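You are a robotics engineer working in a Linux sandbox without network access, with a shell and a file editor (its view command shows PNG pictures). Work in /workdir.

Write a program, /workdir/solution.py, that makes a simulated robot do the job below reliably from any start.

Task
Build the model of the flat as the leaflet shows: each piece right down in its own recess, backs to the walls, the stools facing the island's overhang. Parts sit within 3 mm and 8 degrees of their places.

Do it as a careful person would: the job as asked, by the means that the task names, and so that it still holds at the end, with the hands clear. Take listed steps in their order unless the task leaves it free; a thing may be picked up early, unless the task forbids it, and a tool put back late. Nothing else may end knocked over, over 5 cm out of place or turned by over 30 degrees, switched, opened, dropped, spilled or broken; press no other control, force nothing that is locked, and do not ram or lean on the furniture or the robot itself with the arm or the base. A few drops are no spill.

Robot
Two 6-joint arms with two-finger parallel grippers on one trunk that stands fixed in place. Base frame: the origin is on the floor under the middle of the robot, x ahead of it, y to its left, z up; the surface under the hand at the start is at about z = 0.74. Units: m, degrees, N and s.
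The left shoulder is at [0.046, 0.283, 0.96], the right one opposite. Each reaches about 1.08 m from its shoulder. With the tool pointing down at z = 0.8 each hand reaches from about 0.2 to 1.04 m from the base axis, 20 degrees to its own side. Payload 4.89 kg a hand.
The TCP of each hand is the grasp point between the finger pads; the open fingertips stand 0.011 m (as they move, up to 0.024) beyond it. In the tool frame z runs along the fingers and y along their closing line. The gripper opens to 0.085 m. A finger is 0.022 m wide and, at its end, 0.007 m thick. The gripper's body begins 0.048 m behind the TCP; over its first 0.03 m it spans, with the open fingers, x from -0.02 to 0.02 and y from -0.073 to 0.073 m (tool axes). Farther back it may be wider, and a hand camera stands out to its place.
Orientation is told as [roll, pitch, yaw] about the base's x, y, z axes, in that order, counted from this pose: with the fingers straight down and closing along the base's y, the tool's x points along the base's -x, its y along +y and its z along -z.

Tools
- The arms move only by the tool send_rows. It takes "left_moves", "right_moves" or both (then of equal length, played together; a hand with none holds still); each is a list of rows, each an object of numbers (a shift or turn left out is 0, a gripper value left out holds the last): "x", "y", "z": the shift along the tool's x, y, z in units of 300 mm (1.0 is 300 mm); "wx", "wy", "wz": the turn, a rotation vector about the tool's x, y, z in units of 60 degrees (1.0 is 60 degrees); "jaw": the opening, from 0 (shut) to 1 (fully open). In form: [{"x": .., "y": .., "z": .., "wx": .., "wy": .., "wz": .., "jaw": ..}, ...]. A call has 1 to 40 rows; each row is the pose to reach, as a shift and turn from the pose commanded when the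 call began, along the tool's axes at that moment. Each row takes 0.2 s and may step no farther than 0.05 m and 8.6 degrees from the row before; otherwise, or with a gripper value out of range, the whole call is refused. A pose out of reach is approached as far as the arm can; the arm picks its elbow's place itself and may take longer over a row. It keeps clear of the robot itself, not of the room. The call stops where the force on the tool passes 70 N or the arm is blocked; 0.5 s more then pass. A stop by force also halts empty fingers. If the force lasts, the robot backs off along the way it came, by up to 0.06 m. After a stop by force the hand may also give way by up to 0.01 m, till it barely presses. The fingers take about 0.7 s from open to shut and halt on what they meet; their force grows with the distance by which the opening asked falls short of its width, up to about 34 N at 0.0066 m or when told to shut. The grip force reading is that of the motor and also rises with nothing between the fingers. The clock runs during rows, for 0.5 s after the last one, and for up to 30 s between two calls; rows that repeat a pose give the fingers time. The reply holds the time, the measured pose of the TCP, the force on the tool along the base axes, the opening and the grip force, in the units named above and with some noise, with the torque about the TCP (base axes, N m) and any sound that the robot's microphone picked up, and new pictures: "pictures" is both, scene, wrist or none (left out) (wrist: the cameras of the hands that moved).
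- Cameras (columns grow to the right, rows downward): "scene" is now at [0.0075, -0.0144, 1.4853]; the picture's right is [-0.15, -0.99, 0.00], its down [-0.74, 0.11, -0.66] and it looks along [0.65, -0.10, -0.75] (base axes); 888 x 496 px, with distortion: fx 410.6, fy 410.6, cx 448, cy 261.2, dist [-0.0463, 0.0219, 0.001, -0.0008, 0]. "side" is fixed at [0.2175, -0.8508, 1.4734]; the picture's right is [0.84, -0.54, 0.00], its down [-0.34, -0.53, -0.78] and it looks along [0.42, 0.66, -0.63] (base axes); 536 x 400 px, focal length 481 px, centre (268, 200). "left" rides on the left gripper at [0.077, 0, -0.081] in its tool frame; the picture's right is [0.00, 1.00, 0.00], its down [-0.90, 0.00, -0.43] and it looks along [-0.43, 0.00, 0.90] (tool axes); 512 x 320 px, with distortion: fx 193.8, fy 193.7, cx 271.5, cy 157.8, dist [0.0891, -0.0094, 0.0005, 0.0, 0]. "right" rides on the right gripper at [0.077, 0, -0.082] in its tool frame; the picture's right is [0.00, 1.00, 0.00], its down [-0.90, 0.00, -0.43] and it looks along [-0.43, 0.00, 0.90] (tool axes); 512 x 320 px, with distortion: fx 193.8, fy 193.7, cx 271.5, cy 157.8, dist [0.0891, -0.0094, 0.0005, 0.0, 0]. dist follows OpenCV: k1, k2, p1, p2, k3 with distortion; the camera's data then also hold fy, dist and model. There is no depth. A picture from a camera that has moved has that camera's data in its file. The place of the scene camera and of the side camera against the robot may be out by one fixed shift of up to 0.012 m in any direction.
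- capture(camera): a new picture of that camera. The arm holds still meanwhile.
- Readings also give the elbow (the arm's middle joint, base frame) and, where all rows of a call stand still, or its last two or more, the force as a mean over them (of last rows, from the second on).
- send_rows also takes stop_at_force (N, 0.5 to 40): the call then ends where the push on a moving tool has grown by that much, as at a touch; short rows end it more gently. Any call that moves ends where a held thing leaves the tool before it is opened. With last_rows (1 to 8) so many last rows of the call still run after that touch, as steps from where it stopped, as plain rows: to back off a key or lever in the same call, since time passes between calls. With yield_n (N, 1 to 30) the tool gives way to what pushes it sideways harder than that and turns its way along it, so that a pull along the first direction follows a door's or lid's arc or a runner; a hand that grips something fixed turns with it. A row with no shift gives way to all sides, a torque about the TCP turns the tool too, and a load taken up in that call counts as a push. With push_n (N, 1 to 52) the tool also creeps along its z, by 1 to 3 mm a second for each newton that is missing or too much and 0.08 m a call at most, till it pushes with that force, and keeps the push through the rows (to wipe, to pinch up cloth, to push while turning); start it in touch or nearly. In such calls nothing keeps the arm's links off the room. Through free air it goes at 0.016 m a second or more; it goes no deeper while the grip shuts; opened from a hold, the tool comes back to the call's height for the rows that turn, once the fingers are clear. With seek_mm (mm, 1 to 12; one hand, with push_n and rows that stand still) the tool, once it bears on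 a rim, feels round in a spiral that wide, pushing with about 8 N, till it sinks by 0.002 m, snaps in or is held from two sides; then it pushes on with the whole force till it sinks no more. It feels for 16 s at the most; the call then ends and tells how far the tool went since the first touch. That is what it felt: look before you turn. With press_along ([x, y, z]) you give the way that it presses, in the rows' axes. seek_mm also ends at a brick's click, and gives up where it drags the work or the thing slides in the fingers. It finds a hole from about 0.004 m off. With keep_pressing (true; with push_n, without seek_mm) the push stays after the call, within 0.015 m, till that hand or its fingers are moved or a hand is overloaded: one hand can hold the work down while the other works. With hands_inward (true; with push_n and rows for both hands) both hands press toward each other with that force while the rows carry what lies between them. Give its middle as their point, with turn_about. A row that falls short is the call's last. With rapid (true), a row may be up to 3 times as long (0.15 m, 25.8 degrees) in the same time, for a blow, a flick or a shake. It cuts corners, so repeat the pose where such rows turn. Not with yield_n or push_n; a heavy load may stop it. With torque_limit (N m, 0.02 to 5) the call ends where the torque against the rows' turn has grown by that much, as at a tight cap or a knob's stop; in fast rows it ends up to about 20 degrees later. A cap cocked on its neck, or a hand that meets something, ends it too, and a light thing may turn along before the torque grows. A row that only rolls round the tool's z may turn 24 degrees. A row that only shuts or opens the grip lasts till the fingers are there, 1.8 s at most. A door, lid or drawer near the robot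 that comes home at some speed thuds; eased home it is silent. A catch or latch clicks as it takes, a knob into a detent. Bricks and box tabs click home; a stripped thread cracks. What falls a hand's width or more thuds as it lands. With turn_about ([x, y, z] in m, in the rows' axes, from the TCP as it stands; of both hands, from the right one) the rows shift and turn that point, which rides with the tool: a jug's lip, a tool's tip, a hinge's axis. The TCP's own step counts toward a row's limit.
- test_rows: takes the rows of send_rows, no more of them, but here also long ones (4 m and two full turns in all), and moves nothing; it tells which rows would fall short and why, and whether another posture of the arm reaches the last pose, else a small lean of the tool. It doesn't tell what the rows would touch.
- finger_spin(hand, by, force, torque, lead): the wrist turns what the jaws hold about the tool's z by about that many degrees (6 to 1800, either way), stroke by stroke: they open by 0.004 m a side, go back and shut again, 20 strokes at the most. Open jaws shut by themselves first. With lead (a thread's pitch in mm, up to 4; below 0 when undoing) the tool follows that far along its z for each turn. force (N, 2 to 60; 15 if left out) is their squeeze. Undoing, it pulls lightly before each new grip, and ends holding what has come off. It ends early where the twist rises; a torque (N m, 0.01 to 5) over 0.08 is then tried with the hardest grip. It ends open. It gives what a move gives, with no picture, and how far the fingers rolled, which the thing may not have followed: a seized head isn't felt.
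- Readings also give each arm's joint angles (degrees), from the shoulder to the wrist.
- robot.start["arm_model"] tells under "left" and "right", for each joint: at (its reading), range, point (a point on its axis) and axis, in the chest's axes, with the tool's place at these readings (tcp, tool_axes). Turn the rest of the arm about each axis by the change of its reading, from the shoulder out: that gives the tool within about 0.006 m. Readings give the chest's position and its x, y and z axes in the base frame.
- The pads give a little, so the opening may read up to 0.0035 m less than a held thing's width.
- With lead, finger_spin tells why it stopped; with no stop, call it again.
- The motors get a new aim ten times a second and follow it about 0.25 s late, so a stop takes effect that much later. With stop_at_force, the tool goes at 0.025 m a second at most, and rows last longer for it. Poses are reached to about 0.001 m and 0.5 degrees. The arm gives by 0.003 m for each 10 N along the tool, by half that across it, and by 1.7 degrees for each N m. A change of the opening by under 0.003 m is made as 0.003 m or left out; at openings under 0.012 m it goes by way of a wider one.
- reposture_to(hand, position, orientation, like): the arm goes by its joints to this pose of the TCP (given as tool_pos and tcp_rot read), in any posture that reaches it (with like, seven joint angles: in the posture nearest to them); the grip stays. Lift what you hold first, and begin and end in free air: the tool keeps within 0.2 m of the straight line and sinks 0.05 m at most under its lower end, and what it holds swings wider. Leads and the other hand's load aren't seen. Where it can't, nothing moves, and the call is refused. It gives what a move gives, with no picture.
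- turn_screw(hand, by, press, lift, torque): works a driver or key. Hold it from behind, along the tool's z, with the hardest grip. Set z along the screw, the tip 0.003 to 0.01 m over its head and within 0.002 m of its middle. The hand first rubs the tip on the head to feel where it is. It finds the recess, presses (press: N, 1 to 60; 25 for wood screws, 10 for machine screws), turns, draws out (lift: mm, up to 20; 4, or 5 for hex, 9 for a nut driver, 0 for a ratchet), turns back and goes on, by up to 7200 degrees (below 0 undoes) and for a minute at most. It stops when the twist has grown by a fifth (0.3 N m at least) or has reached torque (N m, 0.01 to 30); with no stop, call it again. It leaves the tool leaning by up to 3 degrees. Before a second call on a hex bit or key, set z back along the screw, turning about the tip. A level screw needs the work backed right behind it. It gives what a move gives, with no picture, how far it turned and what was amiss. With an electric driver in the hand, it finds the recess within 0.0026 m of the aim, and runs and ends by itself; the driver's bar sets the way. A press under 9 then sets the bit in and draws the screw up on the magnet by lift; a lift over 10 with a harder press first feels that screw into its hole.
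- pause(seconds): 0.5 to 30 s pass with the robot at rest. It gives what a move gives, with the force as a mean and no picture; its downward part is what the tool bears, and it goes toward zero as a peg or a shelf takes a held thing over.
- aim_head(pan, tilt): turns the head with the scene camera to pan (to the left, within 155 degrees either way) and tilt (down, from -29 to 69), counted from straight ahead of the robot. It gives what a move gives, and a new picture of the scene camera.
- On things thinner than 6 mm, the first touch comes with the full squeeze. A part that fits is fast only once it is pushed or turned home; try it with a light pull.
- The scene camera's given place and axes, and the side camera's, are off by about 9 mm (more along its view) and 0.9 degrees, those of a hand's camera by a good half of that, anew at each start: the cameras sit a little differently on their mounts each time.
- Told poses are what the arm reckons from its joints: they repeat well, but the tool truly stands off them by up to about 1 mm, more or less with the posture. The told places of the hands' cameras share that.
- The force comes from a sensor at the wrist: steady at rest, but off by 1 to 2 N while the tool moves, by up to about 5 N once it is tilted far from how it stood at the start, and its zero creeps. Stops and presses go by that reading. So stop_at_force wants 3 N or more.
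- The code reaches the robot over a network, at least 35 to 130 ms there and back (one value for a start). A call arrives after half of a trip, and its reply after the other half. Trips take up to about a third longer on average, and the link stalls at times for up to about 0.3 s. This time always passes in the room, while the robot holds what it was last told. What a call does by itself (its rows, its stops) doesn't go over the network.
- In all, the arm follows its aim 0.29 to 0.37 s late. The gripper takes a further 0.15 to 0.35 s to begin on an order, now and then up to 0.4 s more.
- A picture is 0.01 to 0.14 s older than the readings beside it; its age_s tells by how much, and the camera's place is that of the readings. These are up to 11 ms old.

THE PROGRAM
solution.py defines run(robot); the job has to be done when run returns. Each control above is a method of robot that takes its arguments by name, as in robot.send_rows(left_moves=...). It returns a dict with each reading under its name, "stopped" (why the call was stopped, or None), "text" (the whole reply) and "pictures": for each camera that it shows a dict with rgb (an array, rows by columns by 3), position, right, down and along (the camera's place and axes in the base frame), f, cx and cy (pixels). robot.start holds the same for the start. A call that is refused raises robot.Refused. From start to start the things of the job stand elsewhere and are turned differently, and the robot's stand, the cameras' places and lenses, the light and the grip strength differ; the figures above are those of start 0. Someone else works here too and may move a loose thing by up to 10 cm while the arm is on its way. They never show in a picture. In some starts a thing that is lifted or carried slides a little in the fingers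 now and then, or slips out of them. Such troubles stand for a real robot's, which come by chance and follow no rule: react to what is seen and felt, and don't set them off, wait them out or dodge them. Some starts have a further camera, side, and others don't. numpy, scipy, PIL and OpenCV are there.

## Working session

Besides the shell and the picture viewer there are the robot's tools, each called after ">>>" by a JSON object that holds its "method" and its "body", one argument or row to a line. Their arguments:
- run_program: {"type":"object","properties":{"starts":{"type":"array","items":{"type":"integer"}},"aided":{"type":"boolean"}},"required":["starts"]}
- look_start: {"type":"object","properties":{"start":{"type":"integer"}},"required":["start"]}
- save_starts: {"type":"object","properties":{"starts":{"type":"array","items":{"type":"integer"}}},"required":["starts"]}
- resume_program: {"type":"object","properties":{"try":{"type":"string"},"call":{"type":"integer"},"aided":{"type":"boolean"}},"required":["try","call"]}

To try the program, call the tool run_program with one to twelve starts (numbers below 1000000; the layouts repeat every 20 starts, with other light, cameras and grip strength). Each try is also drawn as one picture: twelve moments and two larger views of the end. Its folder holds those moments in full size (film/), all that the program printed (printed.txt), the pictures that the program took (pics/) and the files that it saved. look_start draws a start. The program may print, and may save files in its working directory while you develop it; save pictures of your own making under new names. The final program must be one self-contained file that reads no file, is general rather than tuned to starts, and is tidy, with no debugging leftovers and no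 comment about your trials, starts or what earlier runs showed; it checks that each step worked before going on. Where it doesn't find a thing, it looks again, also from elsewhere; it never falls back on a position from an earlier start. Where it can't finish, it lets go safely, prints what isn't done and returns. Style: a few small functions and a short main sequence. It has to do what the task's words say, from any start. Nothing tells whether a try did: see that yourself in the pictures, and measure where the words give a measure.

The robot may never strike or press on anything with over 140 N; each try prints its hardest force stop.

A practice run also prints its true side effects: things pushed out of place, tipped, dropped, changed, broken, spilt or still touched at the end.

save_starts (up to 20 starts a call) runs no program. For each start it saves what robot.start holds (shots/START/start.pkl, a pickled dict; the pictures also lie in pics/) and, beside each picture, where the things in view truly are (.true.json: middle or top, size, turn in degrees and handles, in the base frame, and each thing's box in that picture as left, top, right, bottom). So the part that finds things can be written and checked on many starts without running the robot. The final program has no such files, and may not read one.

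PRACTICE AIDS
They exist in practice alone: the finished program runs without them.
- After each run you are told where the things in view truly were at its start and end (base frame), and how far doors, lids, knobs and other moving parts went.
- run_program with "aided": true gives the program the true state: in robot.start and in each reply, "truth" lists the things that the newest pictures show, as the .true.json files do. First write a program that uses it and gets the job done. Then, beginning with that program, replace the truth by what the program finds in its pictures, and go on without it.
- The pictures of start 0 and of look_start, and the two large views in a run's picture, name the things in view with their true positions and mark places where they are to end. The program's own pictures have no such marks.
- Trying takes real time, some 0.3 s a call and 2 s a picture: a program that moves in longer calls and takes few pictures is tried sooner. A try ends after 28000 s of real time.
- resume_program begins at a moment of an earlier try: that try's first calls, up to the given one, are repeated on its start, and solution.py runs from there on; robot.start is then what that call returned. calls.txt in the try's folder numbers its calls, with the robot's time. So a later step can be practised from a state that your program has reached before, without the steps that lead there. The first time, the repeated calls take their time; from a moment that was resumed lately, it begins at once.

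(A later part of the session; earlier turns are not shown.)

View /workdir/view/e031.png

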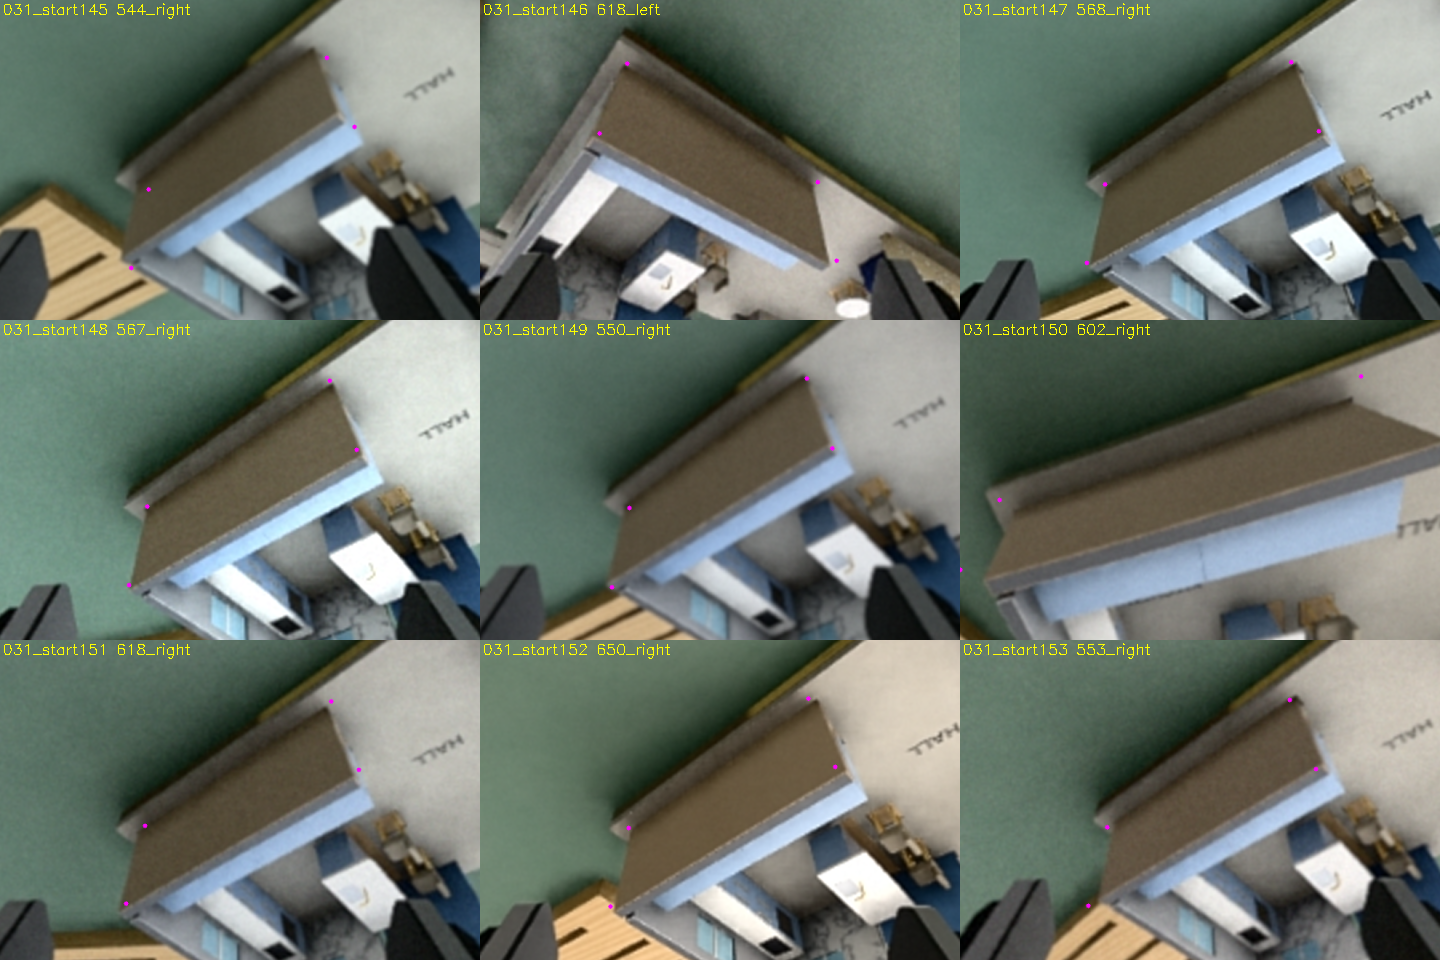

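View /workdir/runs/031_start152/film.png

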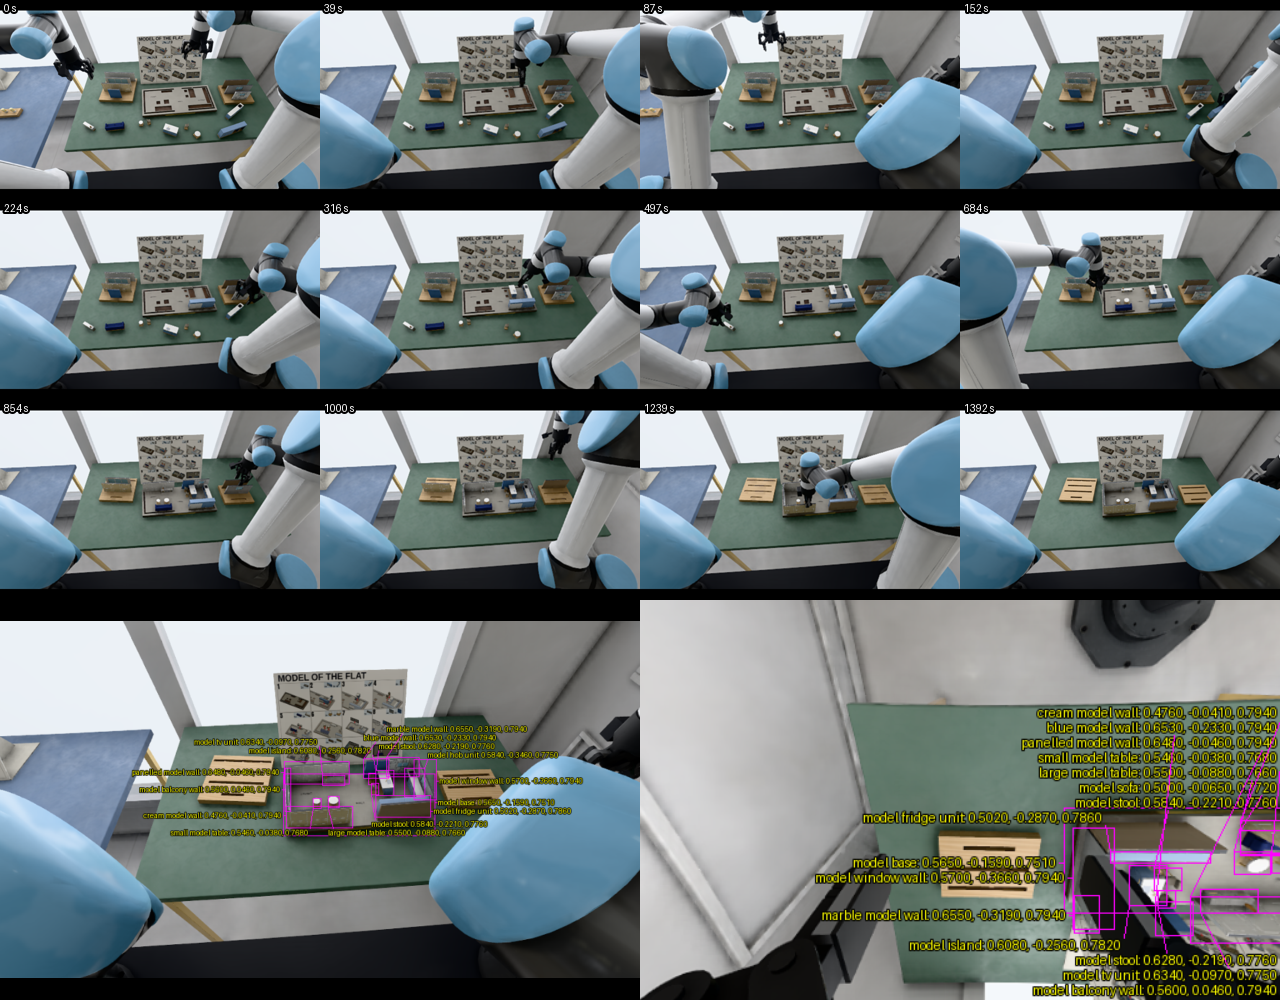

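>>> {"method": "run_program", "body": {
  "starts": [154,155,156,157,158,159,160,161,162]
}}

```text
start 154: the program ran to its end; ended at 1312 s after 619 calls; force stops 0; side effects: none; picture: runs/032_start154/film.png
truly, at the start (base frame, m): model base middle [0.572, -0.146, 0.751], turned -91.0 degrees; model hob unit middle [0.399, -0.29, 0.761], turned -70.0 degrees; model fridge unit middle [0.393, -0.412, 0.772], turned 175.0 degrees; model island middle [0.383, -0.173, 0.768], turned -12.0 degrees; model stool middle [0.395, -0.094, 0.762], turned 121.0 degrees; model stool middle [0.325, -0.078, 0.762], turned 27.0 degrees; model tv unit middle [0.418, 0.374, 0.761], turned -170.0 degrees; model sofa middle [0.382, 0.192, 0.758], turned 29.0 degrees; large model table middle [0.395, -0.02, 0.752], turned 33.0 degrees; small model table middle [0.406, 0.263, 0.754], turned -174.0 degrees; model balcony wall middle [0.647, 0.23, 0.792], turned -102.0 degrees; model window wall middle [0.571, -0.51, 0.792], turned -84.0 degrees; panelled model wall middle [0.696, 0.22, 0.792], turned -102.0 degrees; blue model wall middle [0.549, 0.251, 0.792], turned -102.0 degrees; marble model wall middle [0.521, -0.515, 0.792], turned -84.0 degrees; cream model wall middle [0.598, 0.241, 0.792], turned -102.0 degrees
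truly, at the end (base frame, m): model base middle [0.572, -0.146, 0.751], turned -91.0 degrees; model hob unit middle [0.584, -0.333, 0.775], turned 179.0 degrees; model fridge unit middle [0.505, -0.27, 0.786], turned 89.0 degrees; model island middle [0.611, -0.244, 0.782], turned -1.0 degrees; model stool middle [0.633, -0.209, 0.776], turned -1.0 degrees; model stool middle [0.589, -0.208, 0.776], turned -1.0 degrees; model tv unit middle [0.643, -0.086, 0.775], turned -91.0 degrees; model sofa middle [0.511, -0.049, 0.772], turned 89.0 degrees; large model table middle [0.559, -0.073, 0.766], turned 90.0 degrees; small model table middle [0.558, -0.024, 0.768], turned 177.0 degrees; model balcony wall middle [0.575, 0.06, 0.794], turned 179.0 degrees; model window wall middle [0.569, -0.352, 0.794], turned -1.0 degrees; panelled model wall middle [0.66, -0.036, 0.794], turned -91.0 degrees; blue model wall middle [0.657, -0.222, 0.794], turned -91.0 degrees; marble model wall middle [0.656, -0.309, 0.794], turned -91.0 degrees; cream model wall middle [0.488, -0.024, 0.794], turned -91.0 degrees
Setback with the small table: it does not go into its recess.
All pieces sit in their recesses.

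start 155: the program ran to its end; ended at 1194 s after 550 calls; force stops 0; side effects: none; picture: runs/032_start155/film.png
truly, at the start (base frame, m): model base middle [0.663, -0.199, 0.751], turned -86.0 degrees; model hob unit middle [0.459, -0.402, 0.761], turned -171.0 degrees; model fridge unit middle [0.53, -0.571, 0.772], turned -131.0 degrees; model island middle [0.454, -0.301, 0.768], turned -64.0 degrees; model stool middle [0.515, -0.228, 0.762], turned 12.0 degrees; model stool middle [0.492, -0.113, 0.762], turned -33.0 degrees; model tv unit middle [0.448, 0.073, 0.761], turned 92.0 degrees; model sofa middle [0.509, 0.235, 0.758], turned -109.0 degrees; large model table middle [0.52, 0.106, 0.752], turned -1.0 degrees; small model table middle [0.442, -0.112, 0.754], turned 168.0 degrees; model balcony wall middle [0.728, 0.178, 0.792], turned -104.0 degrees; model window wall middle [0.715, -0.557, 0.792], turned -114.0 degrees; panelled model wall middle [0.776, 0.166, 0.792], turned -104.0 degrees; blue model wall middle [0.63, 0.202, 0.792], turned -104.0 degrees; marble model wall middle [0.669, -0.537, 0.792], turned -114.0 degrees; cream model wall middle [0.679, 0.19, 0.792], turned -104.0 degrees
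truly, at the end (base frame, m): model base middle [0.663, -0.199, 0.751], turned -86.0 degrees; model hob unit middle [0.689, -0.385, 0.775], turned -176.0 degrees; model fridge unit middle [0.604, -0.328, 0.786], turned 93.0 degrees; model island middle [0.709, -0.294, 0.782], turned 4.0 degrees; model stool middle [0.684, -0.26, 0.776], turned 4.0 degrees; model stool middle [0.728, -0.257, 0.776], turned 4.0 degrees; model tv unit middle [0.729, -0.134, 0.775], turned -87.0 degrees; model sofa middle [0.595, -0.106, 0.772], turned 94.0 degrees; large model table middle [0.645, -0.128, 0.766], turned 94.0 degrees; small model table middle [0.64, -0.078, 0.768], turned -86.0 degrees; model balcony wall middle [0.65, 0.006, 0.794], turned -177.0 degrees; model window wall middle [0.675, -0.405, 0.794], turned -176.0 degrees; panelled model wall middle [0.742, -0.083, 0.794], turned -86.0 degrees; blue model wall middle [0.754, -0.268, 0.794], turned 94.0 degrees; marble model wall middle [0.759, -0.355, 0.794], turned 94.0 degrees; cream model wall middle [0.569, -0.084, 0.794], turned -86.0 degrees
All pieces sit in their recesses.

start 156: the program ran to its end; ended at 1196 s after 555 calls; force stops 0; side effects: none; picture: runs/032_start156/film.png
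truly, at the start (base frame, m): model base middle [0.551, -0.093, 0.751], turned -93.0 degrees; model hob unit middle [0.349, -0.447, 0.761], turned 63.0 degrees; model fridge unit middle [0.709, -0.389, 0.772], turned -141.0 degrees; model island middle [0.301, -0.112, 0.768], turned -48.0 degrees; model stool middle [0.387, -0.069, 0.762], turned 62.0 degrees; model stool middle [0.391, 0.048, 0.762], turned -140.0 degrees; model tv unit middle [0.362, 0.312, 0.761], turned 172.0 degrees; model sofa middle [0.402, 0.416, 0.758], turned -88.0 degrees; large model table middle [0.343, 0.238, 0.752], turned -156.0 degrees; small model table middle [0.406, 0.207, 0.754], turned -61.0 degrees; model balcony wall middle [0.574, 0.284, 0.792], turned -96.0 degrees; model window wall middle [0.539, -0.465, 0.792], turned -89.0 degrees; panelled model wall middle [0.624, 0.279, 0.792], turned -96.0 degrees; blue model wall middle [0.474, 0.295, 0.792], turned -96.0 degrees; marble model wall middle [0.489, -0.465, 0.792], turned -89.0 degrees; cream model wall middle [0.524, 0.289, 0.792], turned -96.0 degrees
truly, at the end (base frame, m): model base middle [0.55, -0.092, 0.751], turned -93.0 degrees; model hob unit middle [0.555, -0.28, 0.775], turned 177.0 degrees; model fridge unit middle [0.477, -0.214, 0.786], turned 87.0 degrees; model island middle [0.585, -0.191, 0.782], turned -3.0 degrees; model stool middle [0.608, -0.158, 0.776], turned -3.0 degrees; model stool middle [0.564, -0.154, 0.776], turned -3.0 degrees; model tv unit middle [0.623, -0.035, 0.775], turned -93.0 degrees; model sofa middle [0.493, 0.008, 0.772], turned 87.0 degrees; large model table middle [0.54, -0.019, 0.766], turned 86.0 degrees; small model table middle [0.541, 0.031, 0.768], turned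 178.0 degrees; model balcony wall middle [0.561, 0.114, 0.794], turned 177.0 degrees; model window wall middle [0.539, -0.298, 0.794], turned -3.0 degrees; panelled model wall middle [0.642, 0.015, 0.794], turned 87.0 degrees; blue model wall middle [0.632, -0.172, 0.794], turned -93.0 degrees; marble model wall middle [0.627, -0.259, 0.794], turned 87.0 degrees; cream model wall middle [0.471, 0.034, 0.794], turned -93.0 degrees
All pieces sit in their recesses.

start 157: the program ran to its end; ended at 1270 s after 585 calls; force stops 0; side effects: none; picture: runs/032_start157/film.png
truly, at the start (base frame, m): model base middle [0.695, -0.09, 0.751], turned -89.0 degrees; model hob unit middle [0.456, -0.478, 0.761], turned 91.0 degrees; model fridge unit middle [0.502, -0.231, 0.772], turned 137.0 degrees; model island middle [0.479, -0.123, 0.768], turned -8.0 degrees; model stool middle [0.437, -0.061, 0.762], turned 81.0 degrees; model stool middle [0.541, 0.082, 0.762], turned -8.0 degrees; model tv unit middle [0.524, 0.322, 0.761], turned -96.0 degrees; model sofa middle [0.532, 0.18, 0.758], turned 126.0 degrees; large model table middle [0.496, 0.033, 0.752], turned 11.0 degrees; small model table middle [0.447, 0.299, 0.754], turned -177.0 degrees; model balcony wall middle [0.762, 0.272, 0.792], turned -103.0 degrees; model window wall middle [0.601, -0.448, 0.792], turned -68.0 degrees; panelled model wall middle [0.811, 0.261, 0.792], turned -103.0 degrees; blue model wall middle [0.665, 0.293, 0.792], turned -103.0 degrees; marble model wall middle [0.555, -0.467, 0.792], turned -68.0 degrees; cream model wall middle [0.714, 0.282, 0.792], turned -103.0 degrees
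truly, at the end (base frame, m): model base middle [0.694, -0.09, 0.751], turned -89.0 degrees; model hob unit middle [0.712, -0.277, 0.775], turned -179.0 degrees; model fridge unit middle [0.63, -0.217, 0.786], turned 91.0 degrees; model island middle [0.736, -0.187, 0.782], turned 1.0 degrees; model stool middle [0.713, -0.152, 0.776], turned 1.0 degrees; model stool middle [0.757, -0.15, 0.776], turned 1.0 degrees; model tv unit middle [0.763, -0.029, 0.775], turned -89.0 degrees; model sofa middle [0.63, 0.005, 0.772], turned 91.0 degrees; large model table middle [0.679, -0.018, 0.766], turned 92.0 degrees; small model table middle [0.676, 0.032, 0.768], turned 179.0 degrees; model balcony wall middle [0.69, 0.116, 0.794], turned -179.0 degrees; model window wall middle [0.697, -0.296, 0.794], turned 1.0 degrees; panelled model wall middle [0.778, 0.023, 0.794], turned 91.0 degrees; blue model wall middle [0.781, -0.164, 0.794], turned -89.0 degrees; marble model wall middle [0.783, -0.251, 0.794], turned 91.0 degrees; cream model wall middle [0.606, 0.03, 0.794], turned 91.0 degrees
All pieces sit in their recesses.

start 158: the program ran to its end; ended at 1218 s after 567 calls; force stops 0; side effects: none; picture: runs/032_start158/film.png
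truly, at the start (base frame, m): model base middle [0.618, -0.141, 0.751], turned -91.0 degrees; model hob unit middle [0.445, -0.468, 0.761], turned -176.0 degrees; model fridge unit middle [0.498, -0.615, 0.772], turned -95.0 degrees; model island middle [0.414, -0.163, 0.768], turned 12.0 degrees; model stool middle [0.481, -0.146, 0.762], turned -56.0 degrees; model stool middle [0.435, 0.009, 0.762], turned 70.0 degrees; model tv unit middle [0.444, 0.065, 0.761], turned -17.0 degrees; model sofa middle [0.503, 0.141, 0.758], turned -10.0 degrees; large model table middle [0.496, 0.364, 0.752], turned -43.0 degrees; small model table middle [0.465, -0.22, 0.754], turned -57.0 degrees; model balcony wall middle [0.708, 0.206, 0.792], turned -91.0 degrees; model window wall middle [0.749, -0.498, 0.792], turned -121.0 degrees; panelled model wall middle [0.758, 0.205, 0.792], turned -91.0 degrees; blue model wall middle [0.608, 0.207, 0.792], turned -91.0 degrees; marble model wall middle [0.706, -0.472, 0.792], turned -121.0 degrees; cream model wall middle [0.658, 0.206, 0.792], turned -91.0 degrees
truly, at the end (base frame, m): model base middle [0.617, -0.141, 0.751], turned -91.0 degrees; model hob unit middle [0.629, -0.329, 0.775], turned 179.0 degrees; model fridge unit middle [0.55, -0.267, 0.786], turned 89.0 degrees; model island middle [0.657, -0.239, 0.782], turned -1.0 degrees; model stool middle [0.678, -0.204, 0.776], turned -1.0 degrees; model stool middle [0.634, -0.203, 0.776], turned -1.0 degrees; model tv unit middle [0.689, -0.082, 0.775], turned -91.0 degrees; model sofa middle [0.557, -0.045, 0.772], turned 89.0 degrees; large model table middle [0.605, -0.069, 0.766], turned 179.0 degrees; small model table middle [0.603, -0.019, 0.768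], turned -1.0 degrees; model balcony wall middle [0.62, 0.065, 0.794], turned 179.0 degrees; model window wall middle [0.615, -0.347, 0.794], turned 179.0 degrees; panelled model wall middle [0.706, -0.031, 0.794], turned -91.0 degrees; blue model wall middle [0.703, -0.218, 0.794], turned -91.0 degrees; marble model wall middle [0.701, -0.304, 0.794], turned 89.0 degrees; cream model wall middle [0.533, -0.019, 0.794], turned -91.0 degrees
All pieces sit in their recesses.

start 159: the program ran to its end; ended at 1247 s after 580 calls; force stops 0; side effects: none; picture: runs/032_start159/film.png
truly, at the start (base frame, m): model base middle [0.56, -0.145, 0.751], turned -87.0 degrees; model hob unit middle [0.345, -0.552, 0.761], turned -81.0 degrees; model fridge unit middle [0.355, -0.388, 0.772], turned -97.0 degrees; model island middle [0.38, -0.242, 0.768], turned -37.0 degrees; model stool middle [0.341, -0.064, 0.762], turned 145.0 degrees; model stool middle [0.349, 0.059, 0.762], turned 46.0 degrees; model tv unit middle [0.354, 0.249, 0.761], turned 140.0 degrees; model sofa middle [0.469, 0.15, 0.758], turned 14.0 degrees; large model table middle [0.397, -0.039, 0.752], turned 4.0 degrees; small model table middle [0.329, -0.152, 0.754], turned -97.0 degrees; model balcony wall middle [0.684, 0.23, 0.792], turned -92.0 degrees; model window wall middle [0.684, -0.513, 0.792], turned -81.0 degrees; panelled model wall middle [0.734, 0.228, 0.792], turned -92.0 degrees; blue model wall middle [0.584, 0.234, 0.792], turned -92.0 degrees; marble model wall middle [0.634, -0.521, 0.792], turned -81.0 degrees; cream model wall middle [0.634, 0.232, 0.792], turned -92.0 degrees
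truly, at the end (base frame, m): model base middle [0.56, -0.145, 0.751], turned -87.0 degrees; model hob unit middle [0.585, -0.331, 0.775], turned -177.0 degrees; model fridge unit middle [0.502, -0.275, 0.786], turned 93.0 degrees; model island middle [0.606, -0.24, 0.782], turned 3.0 degrees; model stool middle [0.581, -0.205, 0.776], turned 3.0 degrees; model stool middle [0.625, -0.203, 0.776], turned 3.0 degrees; model tv unit middle [0.627, -0.082, 0.775], turned -86.0 degrees; model sofa middle [0.492, -0.053, 0.772], turned 93.0 degrees; large model table middle [0.542, -0.073, 0.766], turned -87.0 degrees; small model table middle [0.537, -0.024, 0.768], turned -87.0 degrees; model balcony wall middle [0.548, 0.06, 0.794], turned -177.0 degrees; model window wall middle [0.571, -0.35, 0.794], turned 3.0 degrees; panelled model wall middle [0.64, -0.029, 0.794], turned -87.0 degrees; blue model wall middle [0.651, -0.215, 0.794], turned -87.0 degrees; marble model wall middle [0.656, -0.302, 0.794], turned -87.0 degrees; cream model wall middle [0.467, -0.03, 0.794], turned -87.0 degrees
All pieces sit in their recesses.

start 160: the program ran to its end; ended at 1341 s after 611 calls; force stops 0; side effects: none; picture: runs/032_start160/film.png
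truly, at the start (base frame, m): model base middle [0.665, -0.151, 0.751], turned -87.0 degrees; model hob unit middle [0.433, -0.194, 0.761], turned -102.0 degrees; model fridge unit middle [0.503, -0.416, 0.772], turned 103.0 degrees; model island middle [0.502, -0.19, 0.768], turned -89.0 degrees; model stool middle [0.494, -0.108, 0.762], turned 66.0 degrees; model stool middle [0.435, 0.032, 0.762], turned 142.0 degrees; model tv unit middle [0.467, 0.14, 0.761], turned -79.0 degrees; model sofa middle [0.533, 0.196, 0.758], turned 79.0 degrees; large model table middle [0.437, -0.052, 0.752], turned 134.0 degrees; small model table middle [0.518, -0.034, 0.754], turned -132.0 degrees; model balcony wall middle [0.749, 0.221, 0.792], turned -108.0 degrees; model window wall middle [0.753, -0.534, 0.792], turned -67.0 degrees; panelled model wall middle [0.796, 0.205, 0.792], turned -108.0 degrees; blue model wall middle [0.654, 0.252, 0.792], turned -108.0 degrees; marble model wall middle [0.706, -0.553, 0.792], turned -67.0 degrees; cream model wall middle [0.702, 0.237, 0.792], turned -108.0 degrees
truly, at the end (base frame, m): model base middle [0.665, -0.151, 0.751], turned -87.0 degrees; model hob unit middle [0.688, -0.338, 0.775], turned -177.0 degrees; model fridge unit middle [0.605, -0.28, 0.786], turned 93.0 degrees; model island middle [0.71, -0.247, 0.782], turned 2.0 degrees; model stool middle [0.729, -0.21, 0.776], turned 3.0 degrees; model stool middle [0.685, -0.212, 0.776], turned 3.0 degrees; model tv unit middle [0.732, -0.088, 0.775], turned -87.0 degrees; model sofa middle [0.598, -0.059, 0.772], turned 93.0 degrees; large model table middle [0.647, -0.08, 0.766], turned -177.0 degrees; small model table middle [0.644, -0.03, 0.768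], turned -87.0 degrees; model balcony wall middle [0.655, 0.054, 0.794], turned -177.0 degrees; model window wall middle [0.674, -0.357, 0.794], turned 3.0 degrees; panelled model wall middle [0.745, -0.036, 0.794], turned 93.0 degrees; blue model wall middle [0.754, -0.222, 0.794], turned -87.0 degrees; marble model wall middle [0.759, -0.309, 0.794], turned -87.0 degrees; cream model wall middle [0.574, -0.035, 0.794], turned -87.0 degrees
Setback with the sofa: it is no longer where it was.
All pieces sit in their recesses.

start 161: the program ran to its end; ended at 1147 s after 557 calls; force stops 0; side effects: none; picture: runs/032_start161/film.png
truly, at the start (base frame, m): model base middle [0.68, -0.103, 0.751], turned -91.0 degrees; model hob unit middle [0.583, -0.419, 0.761], turned 163.0 degrees; model fridge unit middle [0.606, -0.55, 0.772], turned -40.0 degrees; model island middle [0.455, -0.199, 0.768], turned -83.0 degrees; model stool middle [0.442, -0.102, 0.762], turned 54.0 degrees; model stool middle [0.429, 0.077, 0.762], turned 160.0 degrees; model tv unit middle [0.515, 0.349, 0.761], turned 140.0 degrees; model sofa middle [0.483, 0.037, 0.758], turned -92.0 degrees; large model table middle [0.828, 0.221, 0.752], turned -164.0 degrees; small model table middle [0.524, -0.126, 0.754], turned 2.0 degrees; model balcony wall middle [0.69, 0.255, 0.792], turned -90.0 degrees; model window wall middle [0.808, -0.464, 0.792], turned -83.0 degrees; panelled model wall middle [0.74, 0.255, 0.792], turned -90.0 degrees; blue model wall middle [0.59, 0.255, 0.792], turned -90.0 degrees; marble model wall middle [0.758, -0.47, 0.792], turned -83.0 degrees; cream model wall middle [0.64, 0.255, 0.792], turned -90.0 degrees
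truly, at the end (base frame, m): model base middle [0.68, -0.103, 0.751], turned -91.0 degrees; model hob unit middle [0.692, -0.291, 0.775], turned 179.0 degrees; model fridge unit middle [0.613, -0.229, 0.786], turned 89.0 degrees; model island middle [0.719, -0.201, 0.782], turned -1.0 degrees; model stool middle [0.697, -0.165, 0.776], turned 0.0 degrees; model stool middle [0.741, -0.166, 0.776], turned -1.0 degrees; model tv unit middle [0.751, -0.045, 0.775], turned -91.0 degrees; model sofa middle [0.619, -0.006, 0.772], turned 89.0 degrees; large model table middle [0.668, -0.031, 0.766], turned 89.0 degrees; small model table middle [0.666, 0.019, 0.768], turned -91.0 degrees; model balcony wall middle [0.683, 0.103, 0.794], turned -1.0 degrees; model window wall middle [0.677, -0.309, 0.794], turned -1.0 degrees; panelled model wall middle [0.768, 0.007, 0.794], turned -91.0 degrees; blue model wall middle [0.765, -0.18, 0.794], turned -91.0 degrees; marble model wall middle [0.764, -0.267, 0.794], turned 89.0 degrees; cream model wall middle [0.596, 0.018, 0.794], turned -91.0 degrees
All pieces sit in their recesses.

start 162: the program ran to its end; ended at 1227 s after 556 calls; force stops 0; side effects: none; picture: runs/032_start162/film.png
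truly, at the start (base frame, m): model base middle [0.644, -0.148, 0.751], turned -86.0 degrees; model hob unit middle [0.422, -0.343, 0.761], turned 125.0 degrees; model fridge unit middle [0.48, -0.512, 0.772], turned -1.0 degrees; model island middle [0.431, -0.21, 0.768], turned -165.0 degrees; model stool middle [0.492, -0.121, 0.762], turned 4.0 degrees; model stool middle [0.443, -0.045, 0.762], turned -113.0 degrees; model tv unit middle [0.478, 0.295, 0.761], turned 171.0 degrees; model sofa middle [0.399, 0.076, 0.758], turned -36.0 degrees; large model table middle [0.489, 0.181, 0.752], turned 47.0 degrees; small model table middle [0.412, -0.15, 0.754], turned 129.0 degrees; model balcony wall middle [0.705, 0.252, 0.792], turned -67.0 degrees; model window wall middle [0.704, -0.514, 0.792], turned -68.0 degrees; panelled model wall middle [0.751, 0.271, 0.792], turned -67.0 degrees; blue model wall middle [0.613, 0.214, 0.792], turned -67.0 degrees; marble model wall middle [0.658, -0.533, 0.792], turned -68.0 degrees; cream model wall middle [0.659, 0.233, 0.792], turned -67.0 degrees
truly, at the end (base frame, m): model base middle [0.644, -0.148, 0.751], turned -86.0 degrees; model hob unit middle [0.67, -0.334, 0.775], turned -176.0 degrees; model fridge unit middle [0.586, -0.279, 0.786], turned 94.0 degrees; model island middle [0.69, -0.243, 0.782], turned 4.0 degrees; model stool middle [0.665, -0.209, 0.776], turned 4.0 degrees; model stool middle [0.709, -0.206, 0.776], turned 4.0 degrees; model tv unit middle [0.71, -0.084, 0.775], turned -86.0 degrees; model sofa middle [0.576, -0.057, 0.772], turned 93.0 degrees; large model table middle [0.626, -0.078, 0.766], turned 94.0 degrees; small model table middle [0.62, -0.028, 0.768], turned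 -176.0 degrees; model balcony wall middle [0.631, 0.057, 0.794], turned 4.0 degrees; model window wall middle [0.657, -0.354, 0.794], turned 4.0 degrees; panelled model wall middle [0.722, -0.032, 0.794], turned -87.0 degrees; blue model wall middle [0.735, -0.218, 0.794], turned -86.0 degrees; marble model wall middle [0.74, -0.304, 0.794], turned -86.0 degrees; cream model wall middle [0.55, -0.033, 0.794], turned -86.0 degrees
All pieces sit in their recesses.
```

```bash
cd /workdir; python dev/endcheck.py <<EOF
154 572 -146 751 -91;584 -333 775 179;505 -270 786 89;611 -244 782 -1;633 -209 776 -1;589 -208 776 -1;643 -86 775 -91;511 -49 772 89;559 -73 766 90;558 -24 768 177;575 60 794 179;569 -352 794 -1;660 -36 794 -91;657 -222 794 -91;656 -309 794 -91;488 -24 794 -91
155 663 -199 751 -86;689 -385 775 -176;604 -328 786 93;709 -294 782 4;684 -260 776 4;728 -257 776 4;729 -134 775 -87;595 -106 772 94;645 -128 766 94;640 -78 768 -86;650 6 794 -177;675 -405 794 -176;742 -83 794 -86;754 -268 794 94;759 -355 794 94;569 -84 794 -86
156 550 -92 751 -93;555 -280 775 177;477 -214 786 87;585 -191 782 -3;608 -158 776 -3;564 -154 776 -3;623 -35 775 -93;493 8 772 87;540 -19 766 86;541 31 768 178;561 114 794 177;539 -298 794 -3;642 15 794 87;632 -172 794 -93;627 -259 794 87;471 34 794 -93
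157 694 -90 751 -89;712 -277 775 -179;630 -217 786 91;736 -187 782 1;713 -152 776 1;757 -150 776 1;763 -29 775 -89;630 5 772 91;679 -18 766 92;676 32 768 179;690 116 794 -179;697 -296 794 1;778 23 794 91;781 -164 794 -89;783 -251 794 91;606 30 794 91
158 617 -141 751 -91;629 -329 775 179;550 -267 786 89;657 -239 782 -1;678 -204 776 -1;634 -203 776 -1;689 -82 775 -91;557 -45 772 89;605 -69 766 179;603 -19 768 -1;620 65 794 179;615 -347 794 179;706 -31 794 -91;703 -218 794 -91;701 -304 794 89;533 -19 794 -91
159 560 -145 751 -87;585 -331 775 -177;502 -275 786 93;606 -240 782 3;581 -205 776 3;625 -203 776 3;627 -82 775 -86;492 -53 772 93;542 -73 766 -87;537 -24 768 -87;548 60 794 -177;571 -350 794 3;640 -29 794 -87;651 -215 794 -87;656 -302 794 -87;467 -30 794 -87
160 665 -151 751 -87;688 -338 775 -177;605 -280 786 93;710 -247 782 2;729 -210 776 3;685 -212 776 3;732 -88 775 -87;598 -59 772 93;647 -80 766 -177;644 -30 768 -87;655 54 794 -177;674 -357 794 3;745 -36 794 93;754 -222 794 -87;759 -309 794 -87;574 -35 794 -87
161 680 -103 751 -91;692 -291 775 179;613 -229 786 89;719 -201 782 -1;697 -165 776 0;741 -166 776 -1;751 -45 775 -91;619 -6 772 89;668 -31 766 89;666 19 768 -91;683 103 794 -1;677 -309 794 -1;768 7 794 -91;765 -180 794 -91;764 -267 794 89;596 18 794 -91
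162 644 -148 751 -86;670 -334 775 -176;586 -279 786 94;690 -243 782 4;665 -209 776 4;709 -206 776 4;710 -84 775 -86;576 -57 772 93;626 -78 766 94;620 -28 768 -176;631 57 794 4;657 -354 794 4;722 -32 794 -87;735 -218 794 -86;740 -304 794 -86;550 -33 794 -86
EOF
python dev/ends.py view/e032.png <<EOF
032_start154 572 -146 -91
032_start155 663 -199 -86
032_start156 550 -92 -93
032_start157 694 -90 -89
032_start158 617 -141 -91
032_start159 560 -145 -87
032_start160 665 -151 -87
032_start161 680 -103 -91
032_start162 644 -148 -86
EOF
cmp solution.py final_v4.py && cmp solution.py runs/032_start162/solution.py && echo same; grep -h Setback runs/03[12]_*/printed.txt
```

```text
154 worst xy 1.3 mm (fridge) z 0 mm yaw 2 deg
155 worst xy 1.1 mm (fridge) z 0 mm yaw 1 deg
156 worst xy 1.3 mm (island) z 0 mm yaw 1 deg
157 worst xy 1.0 mm (stool) z 0 mm yaw 2 deg
158 worst xy 1.5 mm (panelled) z 0 mm yaw 0 deg
159 worst xy 1.1 mm (tv) z 0 mm yaw 1 deg
160 worst xy 1.2 mm (hob) z 0 mm yaw 1 deg
161 worst xy 1.2 mm (cream) z 0 mm yaw 1 deg
162 worst xy 1.1 mm (fridge) z 0 mm yaw 1 deg
same
Setback with the small table: it is no longer where it was.
Setback with the fridge unit: it slipped out of the fingers.
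Setback with the island: it is no longer where it was.
Setback with the large table: it slipped out of the fingers.
Setback with the brown wall: it slipped out of the fingers.
Setback with the small table: it does not go into its recess.
Setback with the sofa: it is no longer where it was.
```

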